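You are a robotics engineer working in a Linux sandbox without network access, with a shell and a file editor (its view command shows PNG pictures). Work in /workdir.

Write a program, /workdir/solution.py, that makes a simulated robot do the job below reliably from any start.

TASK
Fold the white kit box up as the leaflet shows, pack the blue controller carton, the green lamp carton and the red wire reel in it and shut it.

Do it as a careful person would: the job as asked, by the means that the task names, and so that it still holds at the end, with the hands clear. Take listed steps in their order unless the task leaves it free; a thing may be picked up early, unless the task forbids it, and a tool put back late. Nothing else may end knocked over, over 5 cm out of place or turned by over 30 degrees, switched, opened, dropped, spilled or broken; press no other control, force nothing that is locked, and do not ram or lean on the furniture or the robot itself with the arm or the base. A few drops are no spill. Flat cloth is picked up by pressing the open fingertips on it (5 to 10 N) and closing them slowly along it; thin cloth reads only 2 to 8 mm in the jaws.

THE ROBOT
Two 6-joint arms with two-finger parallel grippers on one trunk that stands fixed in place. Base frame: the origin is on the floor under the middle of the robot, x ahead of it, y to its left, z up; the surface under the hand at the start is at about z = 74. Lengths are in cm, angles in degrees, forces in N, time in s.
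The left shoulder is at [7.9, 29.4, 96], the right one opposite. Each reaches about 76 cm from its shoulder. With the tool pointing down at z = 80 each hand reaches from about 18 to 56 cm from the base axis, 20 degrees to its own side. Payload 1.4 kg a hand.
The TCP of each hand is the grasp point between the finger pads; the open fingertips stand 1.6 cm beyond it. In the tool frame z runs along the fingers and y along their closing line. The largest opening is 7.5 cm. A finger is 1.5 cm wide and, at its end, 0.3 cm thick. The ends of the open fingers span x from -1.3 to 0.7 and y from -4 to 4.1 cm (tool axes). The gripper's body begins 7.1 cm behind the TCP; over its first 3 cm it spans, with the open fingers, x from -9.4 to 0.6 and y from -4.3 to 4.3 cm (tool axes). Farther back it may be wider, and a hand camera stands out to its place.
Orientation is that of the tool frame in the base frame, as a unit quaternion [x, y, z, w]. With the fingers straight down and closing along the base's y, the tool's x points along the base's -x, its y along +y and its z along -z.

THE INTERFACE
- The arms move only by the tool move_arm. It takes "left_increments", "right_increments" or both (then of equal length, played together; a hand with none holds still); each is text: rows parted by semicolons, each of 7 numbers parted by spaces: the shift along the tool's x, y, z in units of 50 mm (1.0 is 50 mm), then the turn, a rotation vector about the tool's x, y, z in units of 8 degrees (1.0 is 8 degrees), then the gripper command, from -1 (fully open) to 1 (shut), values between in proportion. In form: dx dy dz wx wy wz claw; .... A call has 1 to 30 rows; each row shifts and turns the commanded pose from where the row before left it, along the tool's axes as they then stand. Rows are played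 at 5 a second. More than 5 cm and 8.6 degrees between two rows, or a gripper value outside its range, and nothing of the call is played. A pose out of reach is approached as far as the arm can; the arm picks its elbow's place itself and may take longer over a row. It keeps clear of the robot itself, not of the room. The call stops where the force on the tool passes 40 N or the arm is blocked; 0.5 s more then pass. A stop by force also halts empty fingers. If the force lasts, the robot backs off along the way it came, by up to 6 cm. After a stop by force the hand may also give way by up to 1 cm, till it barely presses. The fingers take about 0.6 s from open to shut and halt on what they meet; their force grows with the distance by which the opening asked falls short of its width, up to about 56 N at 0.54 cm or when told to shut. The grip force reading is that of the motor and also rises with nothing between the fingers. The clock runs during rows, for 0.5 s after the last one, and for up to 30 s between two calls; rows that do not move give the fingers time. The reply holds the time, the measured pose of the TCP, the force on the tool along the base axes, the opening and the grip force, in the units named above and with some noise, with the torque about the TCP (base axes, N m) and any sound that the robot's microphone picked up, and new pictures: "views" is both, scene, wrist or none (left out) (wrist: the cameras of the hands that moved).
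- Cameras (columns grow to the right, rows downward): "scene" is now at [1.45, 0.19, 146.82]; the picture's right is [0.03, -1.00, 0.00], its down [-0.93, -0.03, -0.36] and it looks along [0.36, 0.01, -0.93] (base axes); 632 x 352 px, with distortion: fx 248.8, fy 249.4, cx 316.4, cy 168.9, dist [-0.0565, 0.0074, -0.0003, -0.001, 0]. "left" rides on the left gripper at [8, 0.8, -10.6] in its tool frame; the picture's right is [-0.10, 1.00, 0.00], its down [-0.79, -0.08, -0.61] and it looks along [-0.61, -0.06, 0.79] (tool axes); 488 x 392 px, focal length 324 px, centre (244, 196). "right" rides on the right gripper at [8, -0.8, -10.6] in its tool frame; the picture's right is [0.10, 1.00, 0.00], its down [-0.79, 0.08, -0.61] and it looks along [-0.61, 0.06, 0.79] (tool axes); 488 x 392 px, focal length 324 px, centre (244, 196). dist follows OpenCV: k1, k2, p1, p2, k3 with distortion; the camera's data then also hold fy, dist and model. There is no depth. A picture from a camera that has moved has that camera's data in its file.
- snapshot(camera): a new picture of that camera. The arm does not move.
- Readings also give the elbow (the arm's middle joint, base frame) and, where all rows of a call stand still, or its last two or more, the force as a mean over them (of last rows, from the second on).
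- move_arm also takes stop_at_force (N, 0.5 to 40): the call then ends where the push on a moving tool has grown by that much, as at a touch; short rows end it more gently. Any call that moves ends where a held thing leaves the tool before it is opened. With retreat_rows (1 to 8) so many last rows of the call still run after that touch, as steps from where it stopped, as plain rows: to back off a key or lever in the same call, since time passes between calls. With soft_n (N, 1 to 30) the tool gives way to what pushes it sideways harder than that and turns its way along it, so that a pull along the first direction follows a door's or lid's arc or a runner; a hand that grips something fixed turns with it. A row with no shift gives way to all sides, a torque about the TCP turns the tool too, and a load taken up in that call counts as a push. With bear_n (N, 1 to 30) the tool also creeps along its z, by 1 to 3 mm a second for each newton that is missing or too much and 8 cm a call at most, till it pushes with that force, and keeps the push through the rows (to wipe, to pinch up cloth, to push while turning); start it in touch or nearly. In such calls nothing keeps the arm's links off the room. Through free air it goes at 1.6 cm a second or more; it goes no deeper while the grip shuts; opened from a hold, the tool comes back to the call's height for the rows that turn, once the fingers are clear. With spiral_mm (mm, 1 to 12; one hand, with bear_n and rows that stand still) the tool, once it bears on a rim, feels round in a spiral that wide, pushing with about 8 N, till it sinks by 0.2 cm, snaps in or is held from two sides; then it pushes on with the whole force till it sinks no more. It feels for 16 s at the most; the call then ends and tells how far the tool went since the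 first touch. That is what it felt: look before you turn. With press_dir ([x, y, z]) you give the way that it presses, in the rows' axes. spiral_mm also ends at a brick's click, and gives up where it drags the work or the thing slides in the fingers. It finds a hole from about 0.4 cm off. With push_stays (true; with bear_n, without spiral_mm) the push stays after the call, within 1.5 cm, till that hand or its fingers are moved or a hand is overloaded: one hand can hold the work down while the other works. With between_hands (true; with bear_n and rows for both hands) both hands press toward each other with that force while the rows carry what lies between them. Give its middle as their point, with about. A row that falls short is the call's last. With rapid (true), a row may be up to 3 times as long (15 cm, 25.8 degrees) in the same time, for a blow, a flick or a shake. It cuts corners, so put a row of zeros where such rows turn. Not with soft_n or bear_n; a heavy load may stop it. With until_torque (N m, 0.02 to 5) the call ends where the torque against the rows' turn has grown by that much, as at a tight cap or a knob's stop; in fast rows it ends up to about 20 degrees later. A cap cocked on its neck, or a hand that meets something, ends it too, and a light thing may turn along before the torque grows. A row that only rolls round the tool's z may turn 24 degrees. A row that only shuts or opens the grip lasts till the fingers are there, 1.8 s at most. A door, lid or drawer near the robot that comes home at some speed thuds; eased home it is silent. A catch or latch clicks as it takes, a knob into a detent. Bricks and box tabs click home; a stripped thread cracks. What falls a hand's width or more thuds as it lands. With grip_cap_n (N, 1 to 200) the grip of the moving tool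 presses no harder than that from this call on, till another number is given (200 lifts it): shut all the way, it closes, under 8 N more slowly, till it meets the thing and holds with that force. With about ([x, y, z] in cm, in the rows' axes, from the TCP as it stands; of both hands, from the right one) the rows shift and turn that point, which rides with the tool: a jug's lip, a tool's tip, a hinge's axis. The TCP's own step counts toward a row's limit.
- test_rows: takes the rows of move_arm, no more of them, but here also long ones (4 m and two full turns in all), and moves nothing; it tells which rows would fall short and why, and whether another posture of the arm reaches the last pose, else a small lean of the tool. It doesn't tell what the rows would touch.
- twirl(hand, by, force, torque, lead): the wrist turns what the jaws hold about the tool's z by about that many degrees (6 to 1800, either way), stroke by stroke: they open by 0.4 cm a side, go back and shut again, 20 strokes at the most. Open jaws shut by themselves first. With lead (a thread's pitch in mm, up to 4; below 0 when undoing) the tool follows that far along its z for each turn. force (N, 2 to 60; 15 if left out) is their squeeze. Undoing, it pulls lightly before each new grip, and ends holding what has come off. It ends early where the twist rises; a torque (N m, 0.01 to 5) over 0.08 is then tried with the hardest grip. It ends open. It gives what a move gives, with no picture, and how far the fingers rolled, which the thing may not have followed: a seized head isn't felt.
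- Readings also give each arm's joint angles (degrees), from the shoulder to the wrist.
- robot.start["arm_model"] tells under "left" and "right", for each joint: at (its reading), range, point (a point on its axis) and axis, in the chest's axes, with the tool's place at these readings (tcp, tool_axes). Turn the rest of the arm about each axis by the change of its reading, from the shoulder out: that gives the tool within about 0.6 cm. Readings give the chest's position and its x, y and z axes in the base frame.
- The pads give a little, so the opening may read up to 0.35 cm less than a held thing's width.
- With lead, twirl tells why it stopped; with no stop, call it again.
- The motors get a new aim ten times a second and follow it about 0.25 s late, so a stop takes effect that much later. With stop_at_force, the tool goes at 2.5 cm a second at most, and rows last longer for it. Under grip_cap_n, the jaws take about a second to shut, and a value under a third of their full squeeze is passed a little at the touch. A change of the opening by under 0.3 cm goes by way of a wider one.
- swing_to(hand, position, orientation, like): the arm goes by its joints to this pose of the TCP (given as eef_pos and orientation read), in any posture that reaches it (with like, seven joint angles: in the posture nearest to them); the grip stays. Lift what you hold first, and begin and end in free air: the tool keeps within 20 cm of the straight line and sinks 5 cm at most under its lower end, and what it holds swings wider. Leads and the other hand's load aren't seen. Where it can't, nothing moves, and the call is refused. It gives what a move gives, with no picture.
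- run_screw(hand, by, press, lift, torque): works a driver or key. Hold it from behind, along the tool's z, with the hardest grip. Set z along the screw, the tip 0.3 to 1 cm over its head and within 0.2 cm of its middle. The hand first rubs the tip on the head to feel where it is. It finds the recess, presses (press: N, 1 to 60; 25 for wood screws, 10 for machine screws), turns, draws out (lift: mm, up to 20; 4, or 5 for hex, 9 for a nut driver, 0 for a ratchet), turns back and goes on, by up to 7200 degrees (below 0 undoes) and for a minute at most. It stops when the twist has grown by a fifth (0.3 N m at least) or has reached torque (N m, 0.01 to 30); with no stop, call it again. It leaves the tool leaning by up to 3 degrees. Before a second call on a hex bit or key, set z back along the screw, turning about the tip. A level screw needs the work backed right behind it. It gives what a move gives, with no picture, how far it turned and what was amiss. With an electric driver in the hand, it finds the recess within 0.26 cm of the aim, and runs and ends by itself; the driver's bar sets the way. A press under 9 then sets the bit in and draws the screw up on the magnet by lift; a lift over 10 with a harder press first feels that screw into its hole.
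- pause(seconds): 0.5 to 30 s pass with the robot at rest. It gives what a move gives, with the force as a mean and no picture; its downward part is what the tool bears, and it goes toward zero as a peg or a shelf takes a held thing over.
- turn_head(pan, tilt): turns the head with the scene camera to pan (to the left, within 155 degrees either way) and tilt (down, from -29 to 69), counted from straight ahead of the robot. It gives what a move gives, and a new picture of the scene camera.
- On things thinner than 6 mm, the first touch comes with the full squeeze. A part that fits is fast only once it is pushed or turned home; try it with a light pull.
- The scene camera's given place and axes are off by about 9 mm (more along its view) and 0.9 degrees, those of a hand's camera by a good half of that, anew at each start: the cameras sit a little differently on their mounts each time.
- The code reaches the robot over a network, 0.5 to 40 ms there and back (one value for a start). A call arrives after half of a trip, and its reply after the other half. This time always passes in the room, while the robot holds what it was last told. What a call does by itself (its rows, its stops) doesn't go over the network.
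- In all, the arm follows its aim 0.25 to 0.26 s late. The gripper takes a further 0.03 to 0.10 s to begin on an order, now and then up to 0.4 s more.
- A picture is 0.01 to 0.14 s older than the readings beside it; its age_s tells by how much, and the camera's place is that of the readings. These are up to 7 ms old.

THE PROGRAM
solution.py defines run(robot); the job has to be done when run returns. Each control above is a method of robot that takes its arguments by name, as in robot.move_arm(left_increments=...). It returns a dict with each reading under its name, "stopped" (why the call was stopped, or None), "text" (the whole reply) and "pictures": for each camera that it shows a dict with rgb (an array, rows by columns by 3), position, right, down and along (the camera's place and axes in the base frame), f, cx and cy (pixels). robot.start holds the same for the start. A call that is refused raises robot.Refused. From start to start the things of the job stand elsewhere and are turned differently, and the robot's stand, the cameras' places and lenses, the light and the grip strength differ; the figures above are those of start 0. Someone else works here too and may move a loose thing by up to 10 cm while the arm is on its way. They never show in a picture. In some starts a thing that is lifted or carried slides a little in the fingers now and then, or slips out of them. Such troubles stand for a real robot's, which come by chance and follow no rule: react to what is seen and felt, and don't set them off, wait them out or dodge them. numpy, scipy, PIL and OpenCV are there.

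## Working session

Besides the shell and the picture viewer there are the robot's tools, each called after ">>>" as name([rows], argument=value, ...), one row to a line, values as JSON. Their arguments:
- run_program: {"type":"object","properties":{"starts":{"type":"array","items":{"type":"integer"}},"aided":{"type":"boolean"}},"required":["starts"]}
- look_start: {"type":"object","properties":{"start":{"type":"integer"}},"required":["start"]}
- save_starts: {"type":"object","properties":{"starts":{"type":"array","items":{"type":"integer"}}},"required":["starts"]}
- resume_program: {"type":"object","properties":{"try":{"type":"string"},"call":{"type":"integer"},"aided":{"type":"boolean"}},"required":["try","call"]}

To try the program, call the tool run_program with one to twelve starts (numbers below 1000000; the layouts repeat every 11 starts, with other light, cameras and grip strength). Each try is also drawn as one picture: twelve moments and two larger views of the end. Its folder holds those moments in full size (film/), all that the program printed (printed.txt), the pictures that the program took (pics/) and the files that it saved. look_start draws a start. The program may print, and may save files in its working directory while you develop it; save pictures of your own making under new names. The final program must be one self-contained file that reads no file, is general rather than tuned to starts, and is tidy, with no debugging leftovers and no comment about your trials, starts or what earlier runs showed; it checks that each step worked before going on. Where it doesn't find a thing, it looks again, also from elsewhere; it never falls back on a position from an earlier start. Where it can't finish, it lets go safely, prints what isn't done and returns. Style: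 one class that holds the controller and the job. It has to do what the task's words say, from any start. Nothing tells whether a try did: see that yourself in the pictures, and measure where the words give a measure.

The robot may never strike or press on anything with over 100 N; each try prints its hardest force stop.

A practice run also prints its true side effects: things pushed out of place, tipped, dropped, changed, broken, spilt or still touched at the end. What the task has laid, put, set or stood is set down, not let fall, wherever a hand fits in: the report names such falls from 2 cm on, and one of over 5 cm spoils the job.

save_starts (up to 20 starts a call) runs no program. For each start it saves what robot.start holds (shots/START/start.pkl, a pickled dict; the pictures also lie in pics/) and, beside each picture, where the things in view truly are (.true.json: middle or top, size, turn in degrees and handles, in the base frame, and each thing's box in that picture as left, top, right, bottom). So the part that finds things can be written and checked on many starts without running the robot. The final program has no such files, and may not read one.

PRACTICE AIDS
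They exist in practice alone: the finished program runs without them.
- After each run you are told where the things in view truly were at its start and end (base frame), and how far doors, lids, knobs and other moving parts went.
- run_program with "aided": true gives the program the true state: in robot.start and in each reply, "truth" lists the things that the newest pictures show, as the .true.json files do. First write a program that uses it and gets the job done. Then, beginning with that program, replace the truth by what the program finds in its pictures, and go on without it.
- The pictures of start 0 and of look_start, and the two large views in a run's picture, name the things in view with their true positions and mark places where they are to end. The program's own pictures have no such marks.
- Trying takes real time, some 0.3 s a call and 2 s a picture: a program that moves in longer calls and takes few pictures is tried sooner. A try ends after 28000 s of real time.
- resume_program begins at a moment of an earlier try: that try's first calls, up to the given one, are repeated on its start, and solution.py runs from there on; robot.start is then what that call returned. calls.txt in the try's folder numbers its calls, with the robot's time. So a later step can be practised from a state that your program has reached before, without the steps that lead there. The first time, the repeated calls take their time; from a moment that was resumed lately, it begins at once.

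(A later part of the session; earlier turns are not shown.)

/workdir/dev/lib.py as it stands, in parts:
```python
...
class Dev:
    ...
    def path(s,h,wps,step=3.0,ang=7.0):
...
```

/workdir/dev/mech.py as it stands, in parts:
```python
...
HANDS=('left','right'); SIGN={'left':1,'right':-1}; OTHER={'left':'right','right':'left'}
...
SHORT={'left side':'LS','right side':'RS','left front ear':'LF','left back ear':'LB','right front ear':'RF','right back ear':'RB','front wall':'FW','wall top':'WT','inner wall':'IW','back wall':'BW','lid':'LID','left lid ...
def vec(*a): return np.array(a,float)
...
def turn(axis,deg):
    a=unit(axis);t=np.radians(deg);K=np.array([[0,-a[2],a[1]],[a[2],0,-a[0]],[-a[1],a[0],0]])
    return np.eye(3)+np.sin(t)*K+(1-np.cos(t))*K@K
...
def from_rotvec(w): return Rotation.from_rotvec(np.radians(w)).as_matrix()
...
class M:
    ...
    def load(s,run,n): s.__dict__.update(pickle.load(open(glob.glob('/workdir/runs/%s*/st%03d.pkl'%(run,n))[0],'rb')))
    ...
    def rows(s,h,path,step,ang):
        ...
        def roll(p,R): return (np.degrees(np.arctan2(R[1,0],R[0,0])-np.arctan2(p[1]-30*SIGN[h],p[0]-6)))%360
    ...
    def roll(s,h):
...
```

View /workdir/tmp/a.png

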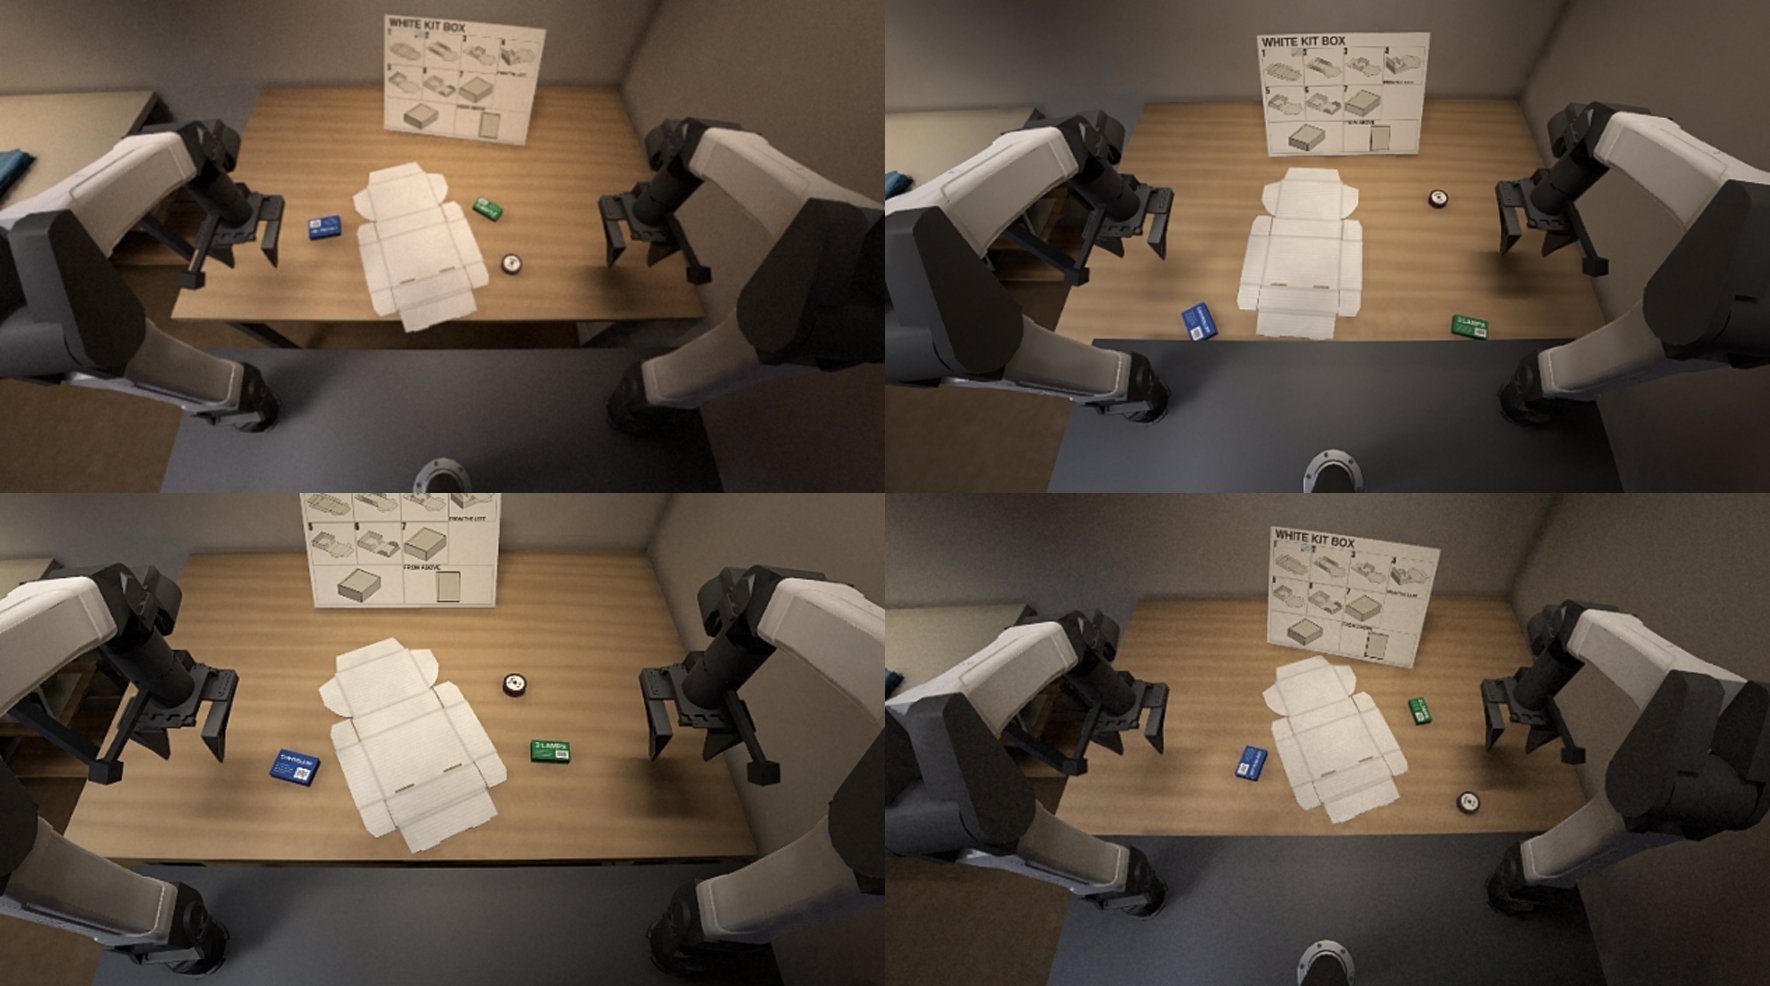

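```bash
cd /workdir; RUN=046_start14 python3 dev/sheet.py 'pics/*left.png' 6 0.62 flip
```

```text
(no output)
```

View /workdir/tmp/a.png

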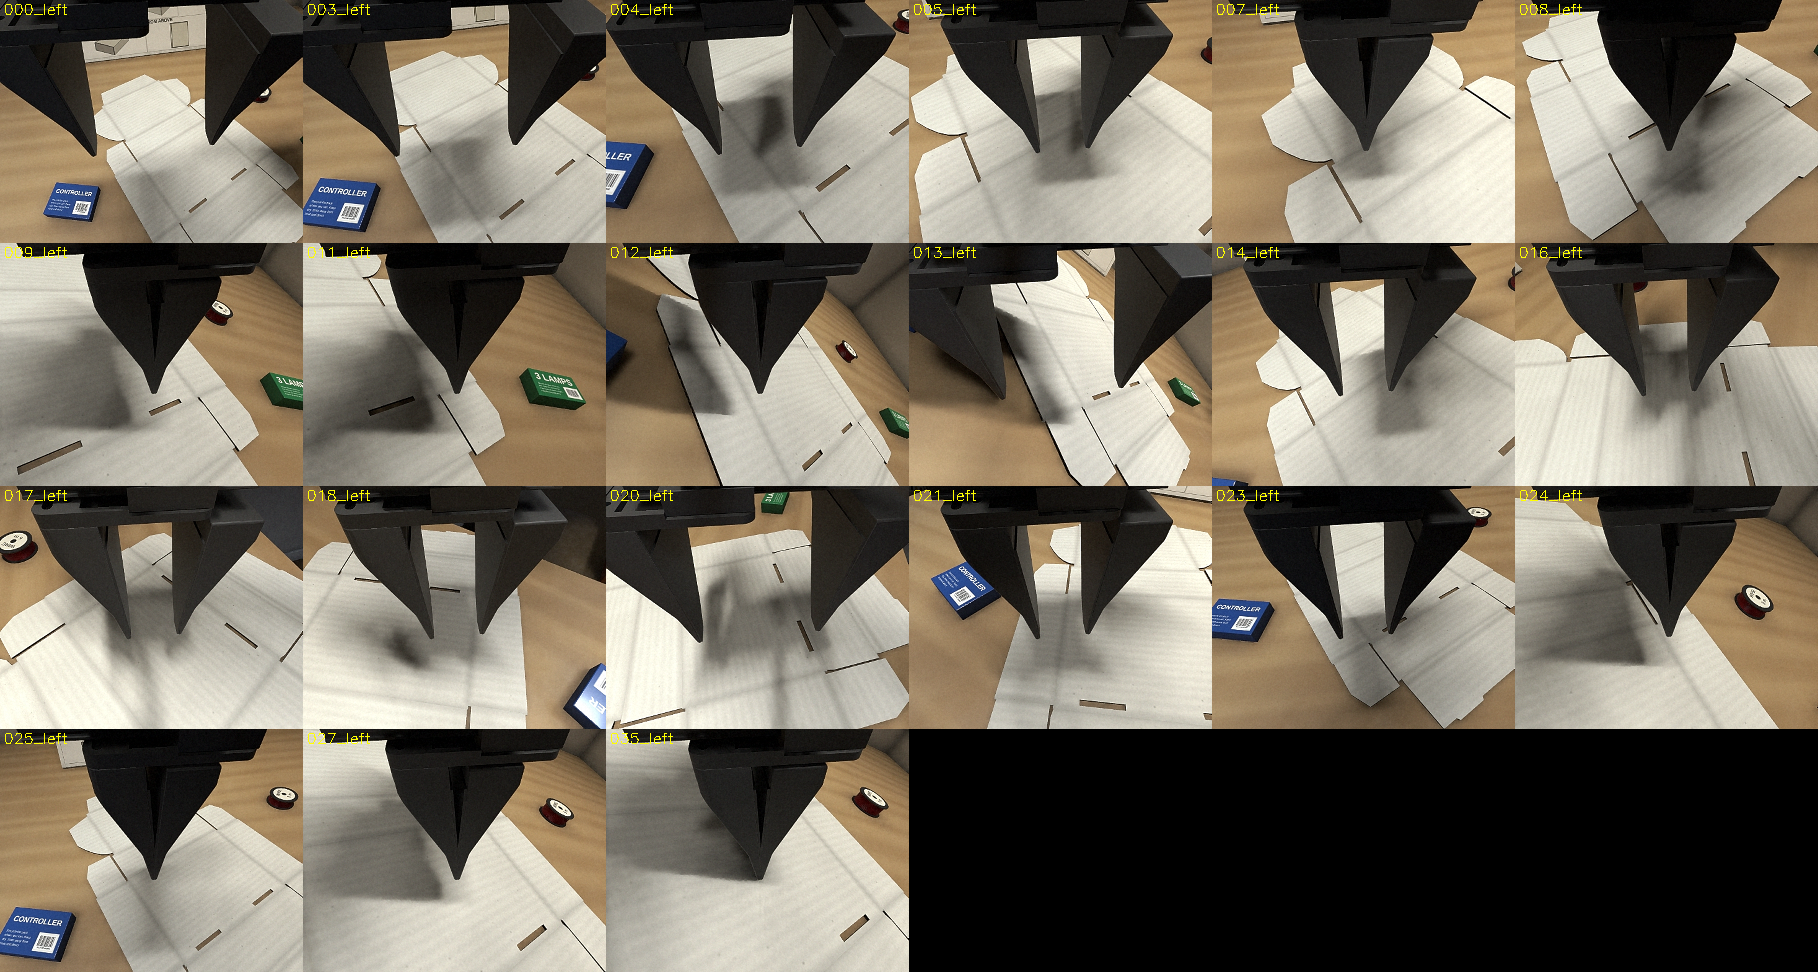

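```bash
cd /workdir; ls runs/0{23,24,25,31,35,36,39,44,45}_start0/r*.pkl | tr '\n' ' ' | sed 's/runs\///g; s/_start0//g'; python3 - <<'E'
import cv2,glob,numpy as np,pickle
ims=[]
for f in sorted(glob.glob('/workdir/runs/0[2-4][0-9]_start0/r*.pkl')):
    if '046' in f: continue
    r=pickle.load(open(f,'rb'))
    for k,p in r['pictures'].items():
        if k!='scene' and 'r000' not in f: ims.append((f[14:17]+f[-9:-4]+k,p['rgb'][::-1,::-1,::-1].copy()))
print(len(ims))
ims=ims[::max(1,len(ims)//12)][:12]
for n,im in ims: cv2.putText(im,n,(3,14),0,0.5,(0,255,255),1)
ims=[i for n,i in ims]+[ims[0][1]*0]*(12-len(ims))
cv2.imwrite('/workdir/tmp/a.png',np.vstack([np.hstack(ims[i:i+4]) for i in (0,4,8)]))
E
```

```text
023/r068.pkl 023/r113.pkl 024/r000.pkl 024/r123.pkl 025/r163.pkl 025/r202.pkl 025/r224.pkl 031/r261.pkl 031/r277.pkl 035/r306.pkl 035/r365.pkl 036/r000.pkl 036/r374.pkl 036/r422.pkl 036/r467.pkl 039/r000.pkl 039/r624.pkl 039/r625.pkl 039/r635.pkl 039/r653.pkl 044/r000.pkl 044/r627.pkl 044/r628.pkl 044/r636.pkl 044/r649.pkl 045/r373.pkl 045/r382.pkl 045/r439.pkl 045/r493.pkl 045/r502.pkl 045/r533.pkl 045/r563.pkl 045/r596.pkl 045/r597.pkl 045/r608.pkl 045/r621.pkl 24
```

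View /workdir/tmp/a.png

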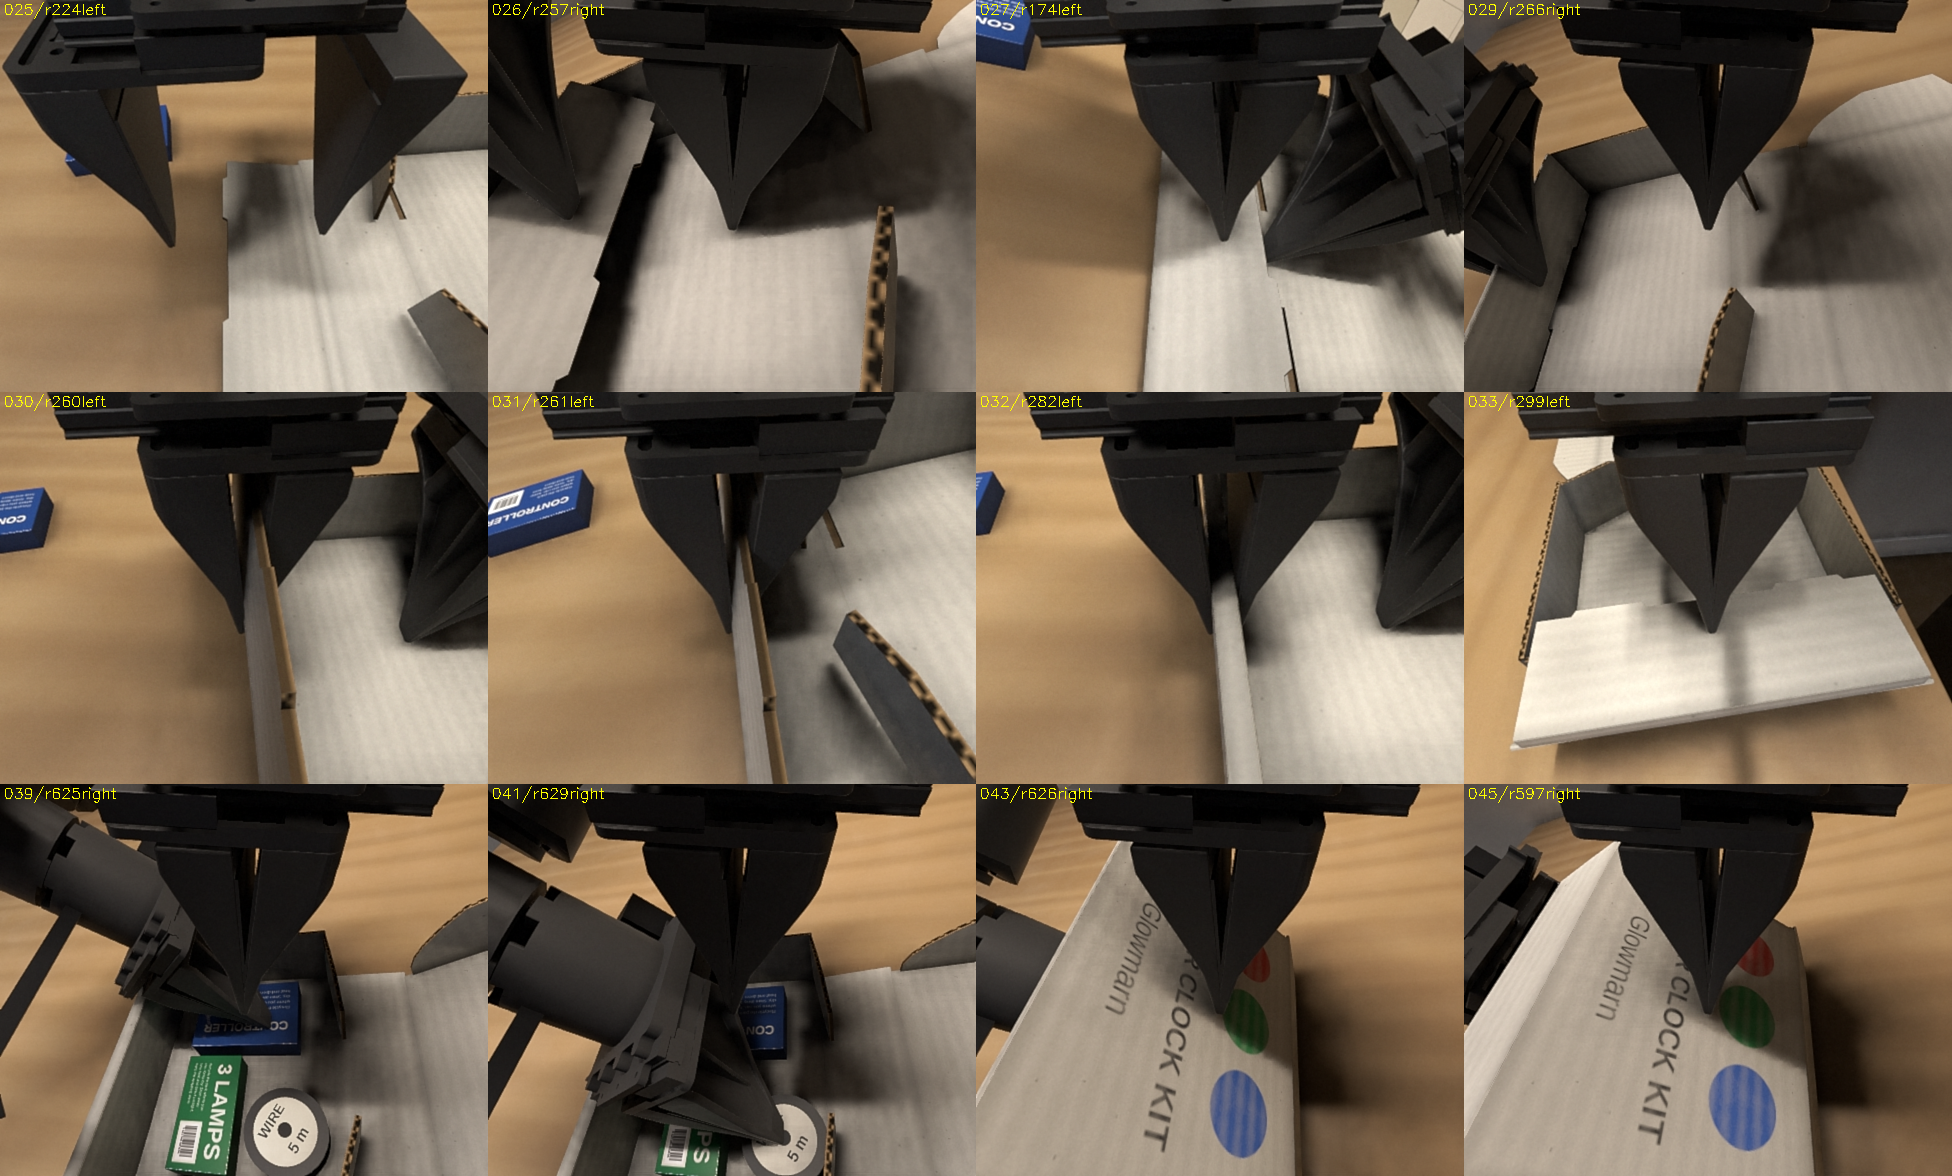

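```bash
cd /workdir; python3 - <<'E'
import pickle,json
r=pickle.load(open('runs/046_start14/r003.pkl','rb'))
for t in r['truth']:
    print({k:v for k,v in t.items() if k not in('box',)})
print(r['text'])
E
```

```text
{'name': 'white kit box', 'centre': [40.3, 4.3, 74.1], 'size': [17.3, 13.3, 0.3], 'yaw': -65.0, 'tilt': 0, 'foot_top_z': [74.0, 74.3]}
{'name': 'blue controller carton', 'centre': [36.7, 26.3, 74.9], 'size': [7.6, 5.2, 1.8], 'yaw': -105.0, 'tilt': 0, 'foot_top_z': [74.0, 75.8]}
{'name': 'white kit box inside', 'top': [40.5, 4.4, 74.3], 'size': [14.6, 9.6], 'yaw': -65.0}
{'name': 'green lamp carton', 'centre': [39.8, -20.7, 74.9], 'size': [7.0, 3.8, 1.8], 'yaw': -94.0, 'tilt': 0, 'foot_top_z': [74.0, 75.8]}
{'name': 'red wire reel', 'centre': [55.1, -15.4, 74.9], 'size': [4.8, 4.8, 1.8], 'yaw': -40.0, 'tilt': 0, 'foot_top_z': [74.0, 75.8]}
{'name': 'white kit box left side', 'centre': [35.6, 14.5, 74.1], 'moves': 'turns', 'axis': [0.91, 0.42, 0.0], 'pivot': [36.7, 12.2, 74.1], 'now': -0.0, 'shut_open': [90.0, 0.0]}
{'name': 'white kit box left front ear', 'centre': [27.2, 10.6, 74.1], 'handles': [[25.6, 8.8, 74.1]], 'moves': 'turns', 'axis': [-0.42, 0.91, 0.0], 'pivot': [29.9, 11.9, 74.1], 'now': -0.0, 'shut_open': [90.0, 0.0]}
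{'name': 'white kit box front wall', 'centre': [32.0, 0.5, 74.1], 'moves': 'turns', 'axis': [-0.42, 0.91, 0.0], 'pivot': [34.3, 1.5, 74.1], 'now': -0.0, 'shut_open': [90.0, 0.0]}
{'name': 'white kit box left back ear', 'centre': [44.0, 18.3, 74.1], 'handles': [[46.4, 18.3, 74.1]], 'moves': 'turns', 'axis': [0.42, -0.91, 0.0], 'pivot': [41.4, 17.2, 74.1], 'now': 0.0, 'shut_open': [90.0, 0.0]}
{'name': 'white kit box wall top', 'centre': [29.3, -0.7, 74.1], 'moves': 'turns', 'axis': [-0.42, 0.91, 0.0], 'pivot': [29.7, -0.6, 74.1], 'now': -0.0, 'shut_open': [90.0, 0.0]}
{'name': 'white kit box back wall', 'centre': [48.7, 8.2, 74.1], 'moves': 'turns', 'axis': [0.42, -0.91, 0.0], 'pivot': [46.4, 7.1, 74.1], 'now': -0.0, 'shut_open': [90.0, 0.0]}
{'name': 'white kit box inner wall', 'centre': [26.8, -1.9, 74.1], 'handles': [[25.2, -2.6, 74.1]], 'moves': 'turns', 'axis': [-0.42, 0.91, 0.0], 'pivot': [29.0, -0.9, 74.1], 'now': -0.0, 'shut_open': [90.0, 0.0]}
{'name': 'white kit box left lid wing', 'centre': [52.7, 21.1, 74.1], 'handles': [[53.1, 23.1, 74.1]], 'moves': 'turns', 'axis': [0.91, 0.42, 0.0], 'pivot': [53.2, 19.3, 74.1], 'now': 0.0, 'shut_open': [90.0, 0.0]}
{'name': 'white kit box right side', 'centre': [45.0, -5.8, 74.1], 'moves': 'turns', 'axis': [-0.91, -0.42, 0.0], 'pivot': [44.0, -3.5, 74.1], 'now': -0.0, 'shut_open': [90.0, 0.0]}
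{'name': 'white kit box right front ear', 'centre': [36.6, -9.7, 74.1], 'handles': [[34.4, -10.3, 74.1]], 'moves': 'turns', 'axis': [-0.42, 0.91, 0.0], 'pivot': [39.3, -8.5, 74.1], 'now': -0.0, 'shut_open': [90.0, 0.0]}
{'name': 'white kit box lid', 'centre': [56.6, 11.8, 74.1], 'moves': 'turns', 'axis': [0.42, -0.91, 0.0], 'pivot': [51.0, 9.3, 74.1], 'now': -0.0, 'shut_open': [90.0, 0.0]}
clock: 5.5
left_eef_pos: [33.95, 11.92, 89.69]
left_orientation: [0.003, 1.0, -0.004, 0.0]
left_ft_force: [-3.6, 2.8, -0.8]
left_mean force: [-2.22, 1.21, -0.46]
left_torque: [-0.02, 0.0, -0.03]
left_width: 7.5
left_grasp_force: 0.2
left_joint angles: [29.1, 23.7, 0.0, 94.9, 61.1, 89.6, 28.6]
left_elbow: [17.02, 23.9, 120.2]
right_eef_pos: [29.79, -33.92, 93.55]
right_orientation: [0.002, 1.0, -0.002, -0.005]
right_ft_force: [0.4, -0.2, -0.7]
right_mean force: [0.42, -0.03, 0.36]
right_torque: [-0.03, 0.02, 0.01]
right_width: 7.5
right_grasp_force: 0.1
right_joint angles: [-7.8, 4.2, 0.0, 110.5, 65.9, 90.3, -7.6]
right_elbow: [9.89, -30.51, 122.3]
left joints allow a turn about the tool's z of: [150.0, -90.0]
chest position: [0.0, 0.01, 96.0]
chest axes: [[1.0, 0.0, 0.0], [0.0, 1.0, 0.0], [0.0, 0.0, 1.0]]
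head pan, tilt: [0.1, 60.1]
```

```bash
mkdir -p /workdir/tmp; cd /workdir; cat > dev/vis.py <<'E'
import numpy as np, cv2, pickle, glob
from scipy.spatial.transform import Rotation
from scipy.ndimage import map_coordinates
from mech import X,Y,Z,vec,unit,turn,rotvec,from_rotvec,SHORT,HANDS,SIGN,TIP,JOINTS
HALF=0.15
def make_panels():
    def mirror(pts): return [(-x,y) for x,y in pts]
    def both(pts): return pts+mirror(pts)[::-1]
    P={'floor':(None,(0,0),(0,0),both([(8.65,-6.65),(8.65,6.65)])),
       'FW':('floor',(0,-6.65),(0,-1),both([(8.65,-6.65),(8.65,-11.75)])),
       'WT':('FW',(0,-11.75),(0,-1),both([(8.65,-11.75),(8.65,-12.45)])),
       'IW':('WT',(0,-12.45),(0,-1),both([(8.3,-12.45),(8.3,-17.3)])),
       'BW':('floor',(0,6.65),(0,1),both([(8.65,6.65),(8.65,11.75)])),
       'LID':('BW',(0,11.75),(0,1),both([(8.2,11.75),(8.2,24)])),
       'FL':('LID',(0,24),(0,1),both([(7.7,24),(6.5,28.2)]))}
    ear=[(8.9,6.3),(13.6,6.3),(13.6,10.2),(12.7,12.1),(8.9,12.1)]
    for n,g in (('R',1),('L',-1)):
        f=lambda pts,gy=1:[(g*x,gy*y) for x,y in pts]
        P[n+'S']=('floor',(g*8.65,0),(g,0),f([(8.65,-6.3),(13.8,-6.3),(13.8,6.3),(8.65,6.3)]))
        P[n+'F']=(n+'S',(0,-6.3),(0,-1),f(ear,-1)); P[n+'B']=(n+'S',(0,6.3),(0,1),f(ear))
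        P[n+'W']=('LID',(g*8.2,0),(g,0),f([(8.2,12.3),(9.5,12.6),(11,14.3),(12.1,17.2),(12.2,21.7),(8.2,23.3)]))
        P[n+'T']=('IW',(0,-17.3),(0,-1),f([(3.1,-17.3),(6.4,-17.3),(6.4,-17.65),(3.1,-17.65)]))
    return P
def project(cam,P):
    c=(P-cam['p'])@cam['R']; z=np.maximum(c[...,2],0.5); x,y=c[...,0]/z,c[...,1]/z
    if 'dist' in cam:
        k1,k2,p1,p2,k3=cam['dist'];r2=np.minimum(x*x+y*y,3);k=1+k1*r2+k2*r2*r2+k3*r2**3
        x,y=x*k+2*p1*x*y+p2*(r2+2*x*x),y*k+p1*(r2+2*y*y)+2*p2*x*y
    return np.stack([cam['cx']+cam['f']*x,cam['cy']+cam.get('fy',cam['f'])*y],-1)-0.5
def camera(p):
    c=dict(p); c['p']=np.array(p['position'],float); c['R']=Rotation.from_matrix(np.array([p['right'],p['down'],p['along']]).T).as_matrix(); return c
def rays(cam,uv):
    K=np.array([[cam['f'],0,cam['cx']-.5],[0,cam.get('fy',cam['f']),cam['cy']-.5],[0,0,1.]])
    xy=cv2.undistortPoints(np.asarray(uv,float).reshape(-1,1,2),K,np.array(cam.get('dist',[0]*5),float))[:,0]
    return np.c_[xy,np.ones(len(xy))]@cam['R'].T
def rectify(cam,O,RB,u0,u1,v0,v1,s,z=0.3):
    u=np.arange(u0,u1,1/s);v=np.arange(v1,v0,-1/s)
    P=O+u[None,:,None]*RB[:,0]+v[:,None,None]*RB[:,1]+z*Z
    m=project(cam,P).astype(np.float32)
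    return cv2.remap(cam['rgb'][...,::-1],m[...,0],m[...,1],cv2.INTER_CUBIC)
class Model:
    def __init__(s):
        s.P=make_panels(); s.names=list(s.P); s.planes=[]; pts=[]
        for i,(n,(parent,h,u,poly)) in enumerate(s.P.items()):
            a=np.array(poly,float); b=np.roll(a,-1,0); t=(b-a)/np.linalg.norm(b-a,axis=1)[:,None]; nr=np.c_[t[:,1],-t[:,0]]
            nr*=np.sign(((a-a.mean(0))*nr).sum(1))[:,None]
            s.planes.append((np.vstack([np.c_[nr,0*nr[:,0]],Z,-Z]),np.r_[(a*nr).sum(1),HALF,HALF]))
            segs=list(zip(a,b))
            if n=='floor':
                for g in (1,-1):
                    r=np.array([(g*2.9,-6.12),(g*6.5,-6.12),(g*6.5,-5.67),(g*2.9,-5.67)]); segs+=list(zip(r,np.roll(r,-1,0)))
            for e,(p,q) in enumerate(segs):
                L=np.linalg.norm(q-p); k=max(1,int(L/0.35))
                for f in (np.arange(k)+0.5)/k:
                    for z in (HALF,-HALF): pts.append([i,*(p+f*(q-p)),z,*(q-p)/L,0,e])
        pts=np.array(pts); s.panel=pts[:,0].astype(int); s.point=pts[:,1:4]; s.tangent=pts[:,4:7]; s.edge=pts[:,7].astype(int)
    def frames(s,O,RB,ang):
        F={}
        for n,(parent,h,u,poly) in s.P.items():
            if parent is None: F[n]=(RB,O+HALF*RB[:,2]); continue
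            R0,t0=F[parent]; a=ang.get(n,0)
            if a==0: F[n]=(R0,t0); continue
            R=turn((u[1],-u[0],0),a); h=vec(*h,0); F[n]=(R0@R,t0+R0@(h-R@h))
        return np.array([F[n][0] for n in s.names]),np.array([F[n][1] for n in s.names])
    def cast(s,fr,o,d):
        """depth of first hit and whether a white face"""
        depth=np.full(len(d),1e4); white=np.zeros(len(d),bool)
        for i,(N,c) in enumerate(s.planes):
            R,t=fr[0][i],fr[1][i]; ol=(o-t)@R; dl=d@R; den=dl@N.T; den[abs(den)<1e-9]=1e-9; T=(c-N@ol)/den
            enter=np.where(den<0,T,-1e4); k=enter.argmax(1); te=enter.max(1); hit=(te<np.where(den>0,T,1e4).min(1))&(te<depth)&(te>0)
            w=k>=len(c)-2
            if i==0:
                p=ol+te[:,None]*dl; w&=~((abs(abs(p[:,0])-4.7)<1.8)&(abs(p[:,1]+5.895)<0.225))
            depth[hit]=te[hit]; white[hit]=w[hit]
        return depth,white
    def world(s,fr,idx): return np.einsum('nij,nj->ni',fr[0][s.panel[idx]],s.point[idx])+fr[1][s.panel[idx]]
    def edges(s,fr,cam,delta=1.3):
        idx=np.arange(len(s.point)); W=s.world(fr,idx); uv=project(cam,W); h,w=cam['rgb'].shape[:2]; z=(W-cam['p'])@cam['R'][:,2]
        ok=(z>3)&(uv>4).all(1)&(uv<[w-5,h-5]).all(1)
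        idx,W,uv,z=idx[ok],W[ok],uv[ok],z[ok]
        if not len(idx): return idx,uv,uv
        t=project(cam,W+0.05*np.einsum('nij,nj->ni',fr[0][s.panel[idx]],s.tangent[idx]))-uv; n=np.c_[t[:,1],-t[:,0]]/(1e-9+np.linalg.norm(t,axis=1)[:,None])
        da,wa=s.cast(fr,cam['p'],rays(cam,uv+0.2*n)); db,wb=s.cast(fr,cam['p'],rays(cam,uv-0.2*n))
        ok=(wa!=wb)&(abs(np.minimum(da,db)-z)<0.5); n*=np.where(wa,-1,1)[:,None]
        idx,uv,n=idx[ok],uv[ok],n[ok]
        if not len(idx): return idx,uv,uv
        ok=s.cast(fr,cam['p'],rays(cam,uv-delta*n))[1]&~s.cast(fr,cam['p'],rays(cam,uv+delta*n))[1]
        return idx[ok],uv[ok],n[ok]
def feature(rgb,k):
    f=rgb.astype(np.float32); return cv2.GaussianBlur(f[...,2]-k*f[...,0],(0,0),0.6)
def table_ratio(rgb):
    f=cv2.blur(rgb.astype(np.float32),(3,3)); c=np.log((f[...,2]+1)/(f[...,0]+1))[f[...,0]>60]
    lo,hi=np.percentile(c,[3,97]); m=(lo+hi)/2
    for _ in range(5): a,b=np.median(c[c<m]),np.median(c[c>=m]); m=(a+b)/2
    return np.exp(a),np.exp(b)
def search(f,uv,n,reach,mask=None):
    s=np.arange(-reach-2,reach+2.01,0.5); t=np.c_[-n[:,1],n[:,0]]
    P=uv[:,None,None]+s[None,:,None,None]*n[:,None,None]+np.array([-1.5,0,1.5])[None,None,:,None]*t[:,None,None]
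    v=map_coordinates(f,[P[...,1],P[...,0]],order=1,mode='nearest').mean(2)
    inside,outside=v[:,:-8],v[:,8:]; g=v[:,2:-6]-v[:,6:-2]; s=s[4:-4]
    contrast=np.clip((inside-outside)/(abs(inside)+abs(outside)+8),0,1)
    score=contrast**2*np.sqrt(np.maximum(g,0))*np.exp(-0.5*(s/reach)**2)
    if mask is not None: score*=map_coordinates(mask,[P[:,4:-4,1,1],P[:,4:-4,1,0]],order=0,mode='constant',cval=1)==0
    k=score.argmax(1); r=np.arange(len(k))
    for _ in range(3):
        k=np.clip(k,1,len(s)-2); k=k+np.argmax(np.c_[g[r,k-1],g[r,k]+1e-6,g[r,k+1]],1)-1
    k=np.clip(k,1,len(s)-2); a,b,c=g[r,k-1],g[r,k],g[r,k+1]
    off=s[k]+0.25*np.clip((c-a)/np.maximum(2*b-a-c,1e-3),-1,1)
    return off,np.where(score.max(1)>0.3,contrast[r,k],0)
def finger_mask(cam,tcp,R,w,grow=0.35):
    m=np.zeros(cam['rgb'].shape[:2],np.uint8)
    for g in (1,-1):
        for (z0,x0,t0),(z1,x1,t1) in (((1.6,-0.5,0.25),(-2.4,-4.2,1.1)),((-2.4,-4.2,1.1),(-7.1,-9.4,2.9))):
            pts=[(x+np.sign(x-0.3)*grow,g*(w/2+y),z+grow*(z>1)) for z,xx,t in ((z0,x0,t0),(z1,x1,t1)) for x in (0.6,xx) for y in (-grow,t+grow)]
            cv2.fillConvexPoly(m,cv2.convexHull(project(cam,tcp+np.array(pts)@R.T).astype(np.int32)),1)
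    pts=[(x,y,z) for x in (0.8,-9.4) for y in (-8,8) for z in (-6.6,-9)]
    cv2.fillConvexPoly(m,cv2.convexHull(project(cam,tcp+np.array(pts)@R.T).astype(np.int32)),1)
    return m
def truth(r):
    T={}
    for t in r['truth']:
        k=t['name'].replace('white kit box ','').replace('white kit box','box'); T[SHORT.get(k,k.split()[0])]=t
    return T
def moved(cam,x):
    c=dict(cam); c['p']=cam['p']+x[:3]; c['R']=from_rotvec(x[3:6])@cam['R']; return c
def fit_camera(M,fr,cam,f,mask,x0=None,reaches=(30,20,12,7,4,3,2.5),prior=(1.5,1.5,1.5,3,3,3)):
    x=np.zeros(6) if x0 is None else x0.copy(); xp=x.copy(); Pr=np.diag(1/np.array(prior,float)**2)
    for reach in reaches:
        c=moved(cam,x); idx,uv,n=M.edges(fr,c)
        if mask is not None and len(idx): ok=mask[uv[:,1].astype(int),uv[:,0].astype(int)]==0; idx,uv,n=idx[ok],uv[ok],n[ok]
        if len(idx)<5: return x,None
        off,w=search(f,uv,n,reach,mask); tgt=uv+off[:,None]*n; W=M.world(fr,idx)
        res=lambda x:((project(moved(cam,x),W)-tgt)*n).sum(1)
        for sc in np.geomspace(reach/2,max(0.6,reach/8),4):
            e=res(x); J=np.stack([(res(x+d)-e)/0.01 for d in 0.01*np.eye(6)],1); ww=w/(1+(e/sc)**2)**2/(sc*2)**2
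            H=J.T@(J*ww[:,None])+Pr; x=x-np.linalg.solve(H,J.T@(ww*e)+Pr@(x-xp))
    return x,(idx,tgt,n,w,res(x),H)
def draw(cam,M,fr,mask=None,sc=2):
    im=cv2.resize(cam['rgb'][...,::-1],None,fx=sc,fy=sc,interpolation=cv2.INTER_CUBIC)
    if mask is not None:
        for c in cv2.findContours(cv2.resize(mask,None,fx=sc,fy=sc),cv2.RETR_LIST,cv2.CHAIN_APPROX_NONE)[0]: cv2.polylines(im,[c],True,(0,255,255),1)
    idx,uv,n=M.edges(fr,cam)
    for p in uv: cv2.circle(im,tuple(((p+0.5)*sc*8-4).astype(int)),9,(0,0,255),-1,shift=3)
    return im
E
cat > dev/cal1.py <<'E'
import sys; sys.path.insert(0,'/workdir/dev')
from vis import *
import time
M=Model(); out={}
for st in (0,2,14,17):
    ims=[]; K={}; rows=[]
    for fn in sorted(glob.glob('/workdir/runs/046_start%d/r*.pkl'%st))[:-1]:
        r=pickle.load(open(fn,'rb')); T=truth(r)
        if 'box' in T and not rows: O=vec(*T['box']['centre'][:2],74); RB=turn(Z,T['box']['yaw']); fr=M.frames(O,RB,{})
        for h,p in r['pictures'].items():
            cam=camera(p); mask=None
            if h!='scene':
                R=Rotation.from_quat(r[h+'_orientation']).as_matrix(); mask=finger_mask(cam,np.array(r[h+'_eef_pos']),R,r[h+'_width'],0.6)
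            if 'r000' in fn: rows.append(None); continue
            if h not in K: K[h]=table_ratio(cam['rgb']); print(st,h,K[h])
            t0=time.time(); x,info=fit_camera(M,fr,cam,feature(cam['rgb'],K[h][0]),mask,reaches=(30,20,12,7,4,3,2.5) if h!='scene' else (10,7,4,3,2.5))
            if info is None: continue
            idx,tgt,n,w,e,H=info; good=(w>0.3)&(abs(e)<1.5)
            print(fn[-8:-4],h[0],x.round(2),len(idx),'%.2f %.2f %.2fs'%(good.mean(),np.median(abs(e)),time.time()-t0))
            rows.append((fn,h,x,info))
            if h!='scene': ims.append(draw(moved(cam,x),M,fr,mask,1)[::-1,::-1])
    out[st]=(O,RB,K,[r for r in rows if r])
    ims=ims[1::3][:12]; cv2.imwrite('/workdir/tmp/c%d.png'%st,np.vstack([np.hstack(ims[i:i+4]) for i in (0,4,8)]))
pickle.dump(out,open('/workdir/tmp/cal1.pkl','wb'))
E
python3 dev/cal1.py > tmp/o.txt; awk '/^14 scene/,/^17 scene/' tmp/o.txt
```

```text
14 scene (np.float32(0.551265), np.float32(0.80591816))
r002 s [ 0.58 -0.26 -1.29 -0.33 -0.16 -0.25] 584 0.88 0.14 0.20s
14 left (np.float32(0.5987262), np.float32(0.9107448))
r003 l [ 0.96 -0.06 -0.61  3.01 -1.6  -2.48] 260 0.89 0.18 0.21s
r004 l [ 1.33  0.16 -0.32  2.27 -0.01 -2.42] 127 0.94 0.15 0.18s
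r005 l [ 0.52 -0.38 -0.71  3.2  -1.71 -2.59] 154 0.75 0.27 0.16s
r006 l [ 0.65 -0.17 -0.79  3.02 -1.57 -2.31] 188 0.70 0.27 0.14s
r007 l [ 1.04 -0.32 -0.68  3.31 -1.54 -2.29] 404 0.74 0.59 0.28s
r008 l [ 0.84 -0.18 -1.58  2.16 -3.1  -1.49] 130 0.80 0.26 0.14s
r009 l [ 1.    0.24 -1.43  0.62 -2.11 -1.38] 97 0.88 0.26 0.11s
r010 l [ 0.74 -0.63 -0.86  3.38 -2.06 -1.27] 177 0.94 0.09 0.19s
r011 l [ 0.82 -0.46 -0.86  3.41 -1.73 -1.32] 230 0.74 0.29 0.23s
r012 l [ 0.94  0.13 -0.7   2.44 -1.58 -3.02] 170 0.75 0.40 0.17s
r013 l [ 0.41 -1.   -0.92  1.89 -3.3  -1.75] 170 0.71 0.22 0.15s
r014 l [-0.05 -1.48 -0.32  1.99 -2.35 -2.58] 169 0.90 0.23 0.17s
r015 l [-0.53 -1.33 -0.08  2.32 -1.7  -2.35] 125 0.77 0.15 0.17s
r016 l [ 0.76 -1.23 -0.3   2.36 -2.21 -2.51] 200 0.78 0.34 0.20s
r017 l [ 0.58  0.28 -0.77  3.05 -0.62 -2.41] 153 0.74 0.33 0.16s
r018 l [ 0.8  -0.09 -0.83  3.3  -2.54 -2.2 ] 274 0.76 0.14 0.25s
r019 l [-0.17  0.37 -0.44  2.02 -2.1  -2.52] 38 0.92 0.05 0.10s
r020 l [ 0.76  0.21 -1.1   2.52 -2.21 -2.33] 327 0.78 0.15 0.22s
r021 l [ 0.54 -0.34 -1.29  2.7  -2.84 -1.56] 92 0.76 0.13 0.12s
r028 l [ 0.83 -0.4  -0.96  2.19 -2.85 -1.12] 73 0.88 0.12 0.11s
14 right (np.float32(0.5073684), np.float32(0.8251968))
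r030 r [-0.31  0.71  0.9  -0.95 -0.82 -0.18] 220 0.72 0.15 0.19s
r031 r [ 0.17  0.63  0.43 -0.87 -0.24 -0.28] 126 0.65 0.38 0.15s
r032 r [-0.3   0.67  0.72 -0.61 -0.56 -0.32] 96 0.90 0.07 0.12s
r033 r [-0.36  0.12  0.7  -0.28 -0.58 -0.18] 165 0.87 0.15 0.10s
r034 r [-0.25  0.14  0.21 -0.22 -1.    0.11] 240 0.71 0.51 0.24s
r035 r [-0.45  0.44  0.59 -1.37 -1.24 -0.81] 268 0.84 0.29 0.21s
r036 r [-0.15 -0.11  0.43 -0.15 -0.31  0.09] 177 0.86 0.17 0.18s
r037 r [-0.05  0.17  0.61 -0.76 -0.67 -0.11] 250 0.78 0.16 0.23s
r038 r [-0.24 -0.21  0.72 -0.86 -0.62 -0.41] 400 0.64 0.26 0.26s
r039 r [-0.45  0.89  0.37 -0.54 -1.59 -0.1 ] 90 0.91 0.08 0.12s
r040 r [-0.6   0.24  0.77 -1.36 -0.7  -0.44] 225 0.67 0.24 0.23s
r041 r [-0.52 -0.31  0.46 -0.56 -0.46 -0.03] 235 0.64 0.56 0.22s
r042 r [ 0.12 -0.53  0.55 -0.46  0.09  0.2 ] 100 0.77 0.12 0.14s
r043 r [-0.75 -0.29  0.53 -0.03 -1.29 -0.08] 161 0.72 0.41 0.26s
r044 r [ 0.04  1.11  0.3  -2.32 -1.19 -0.36] 158 0.81 0.16 0.10s
r045 r [-0.26  0.29  0.23 -0.42 -1.4  -0.17] 247 0.77 0.38 0.23s
r046 r [-0.51  0.15  0.47 -0.73 -0.87 -0.38] 186 0.87 0.13 0.16s
r047 r [-0.25  0.65  0.76 -0.89 -0.94 -0.4 ] 276 0.76 0.26 0.19s
r048 r [-0.17 -0.07  0.51 -0.74 -0.59 -0.05] 177 0.87 0.21 0.16s
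r055 r [ 0.03 -0.    0.58  0.56 -0.79 -0.45] 157 0.89 0.12 0.15s
17 scene (np.float32(0.5554072), np.float32(0.8002231))
```

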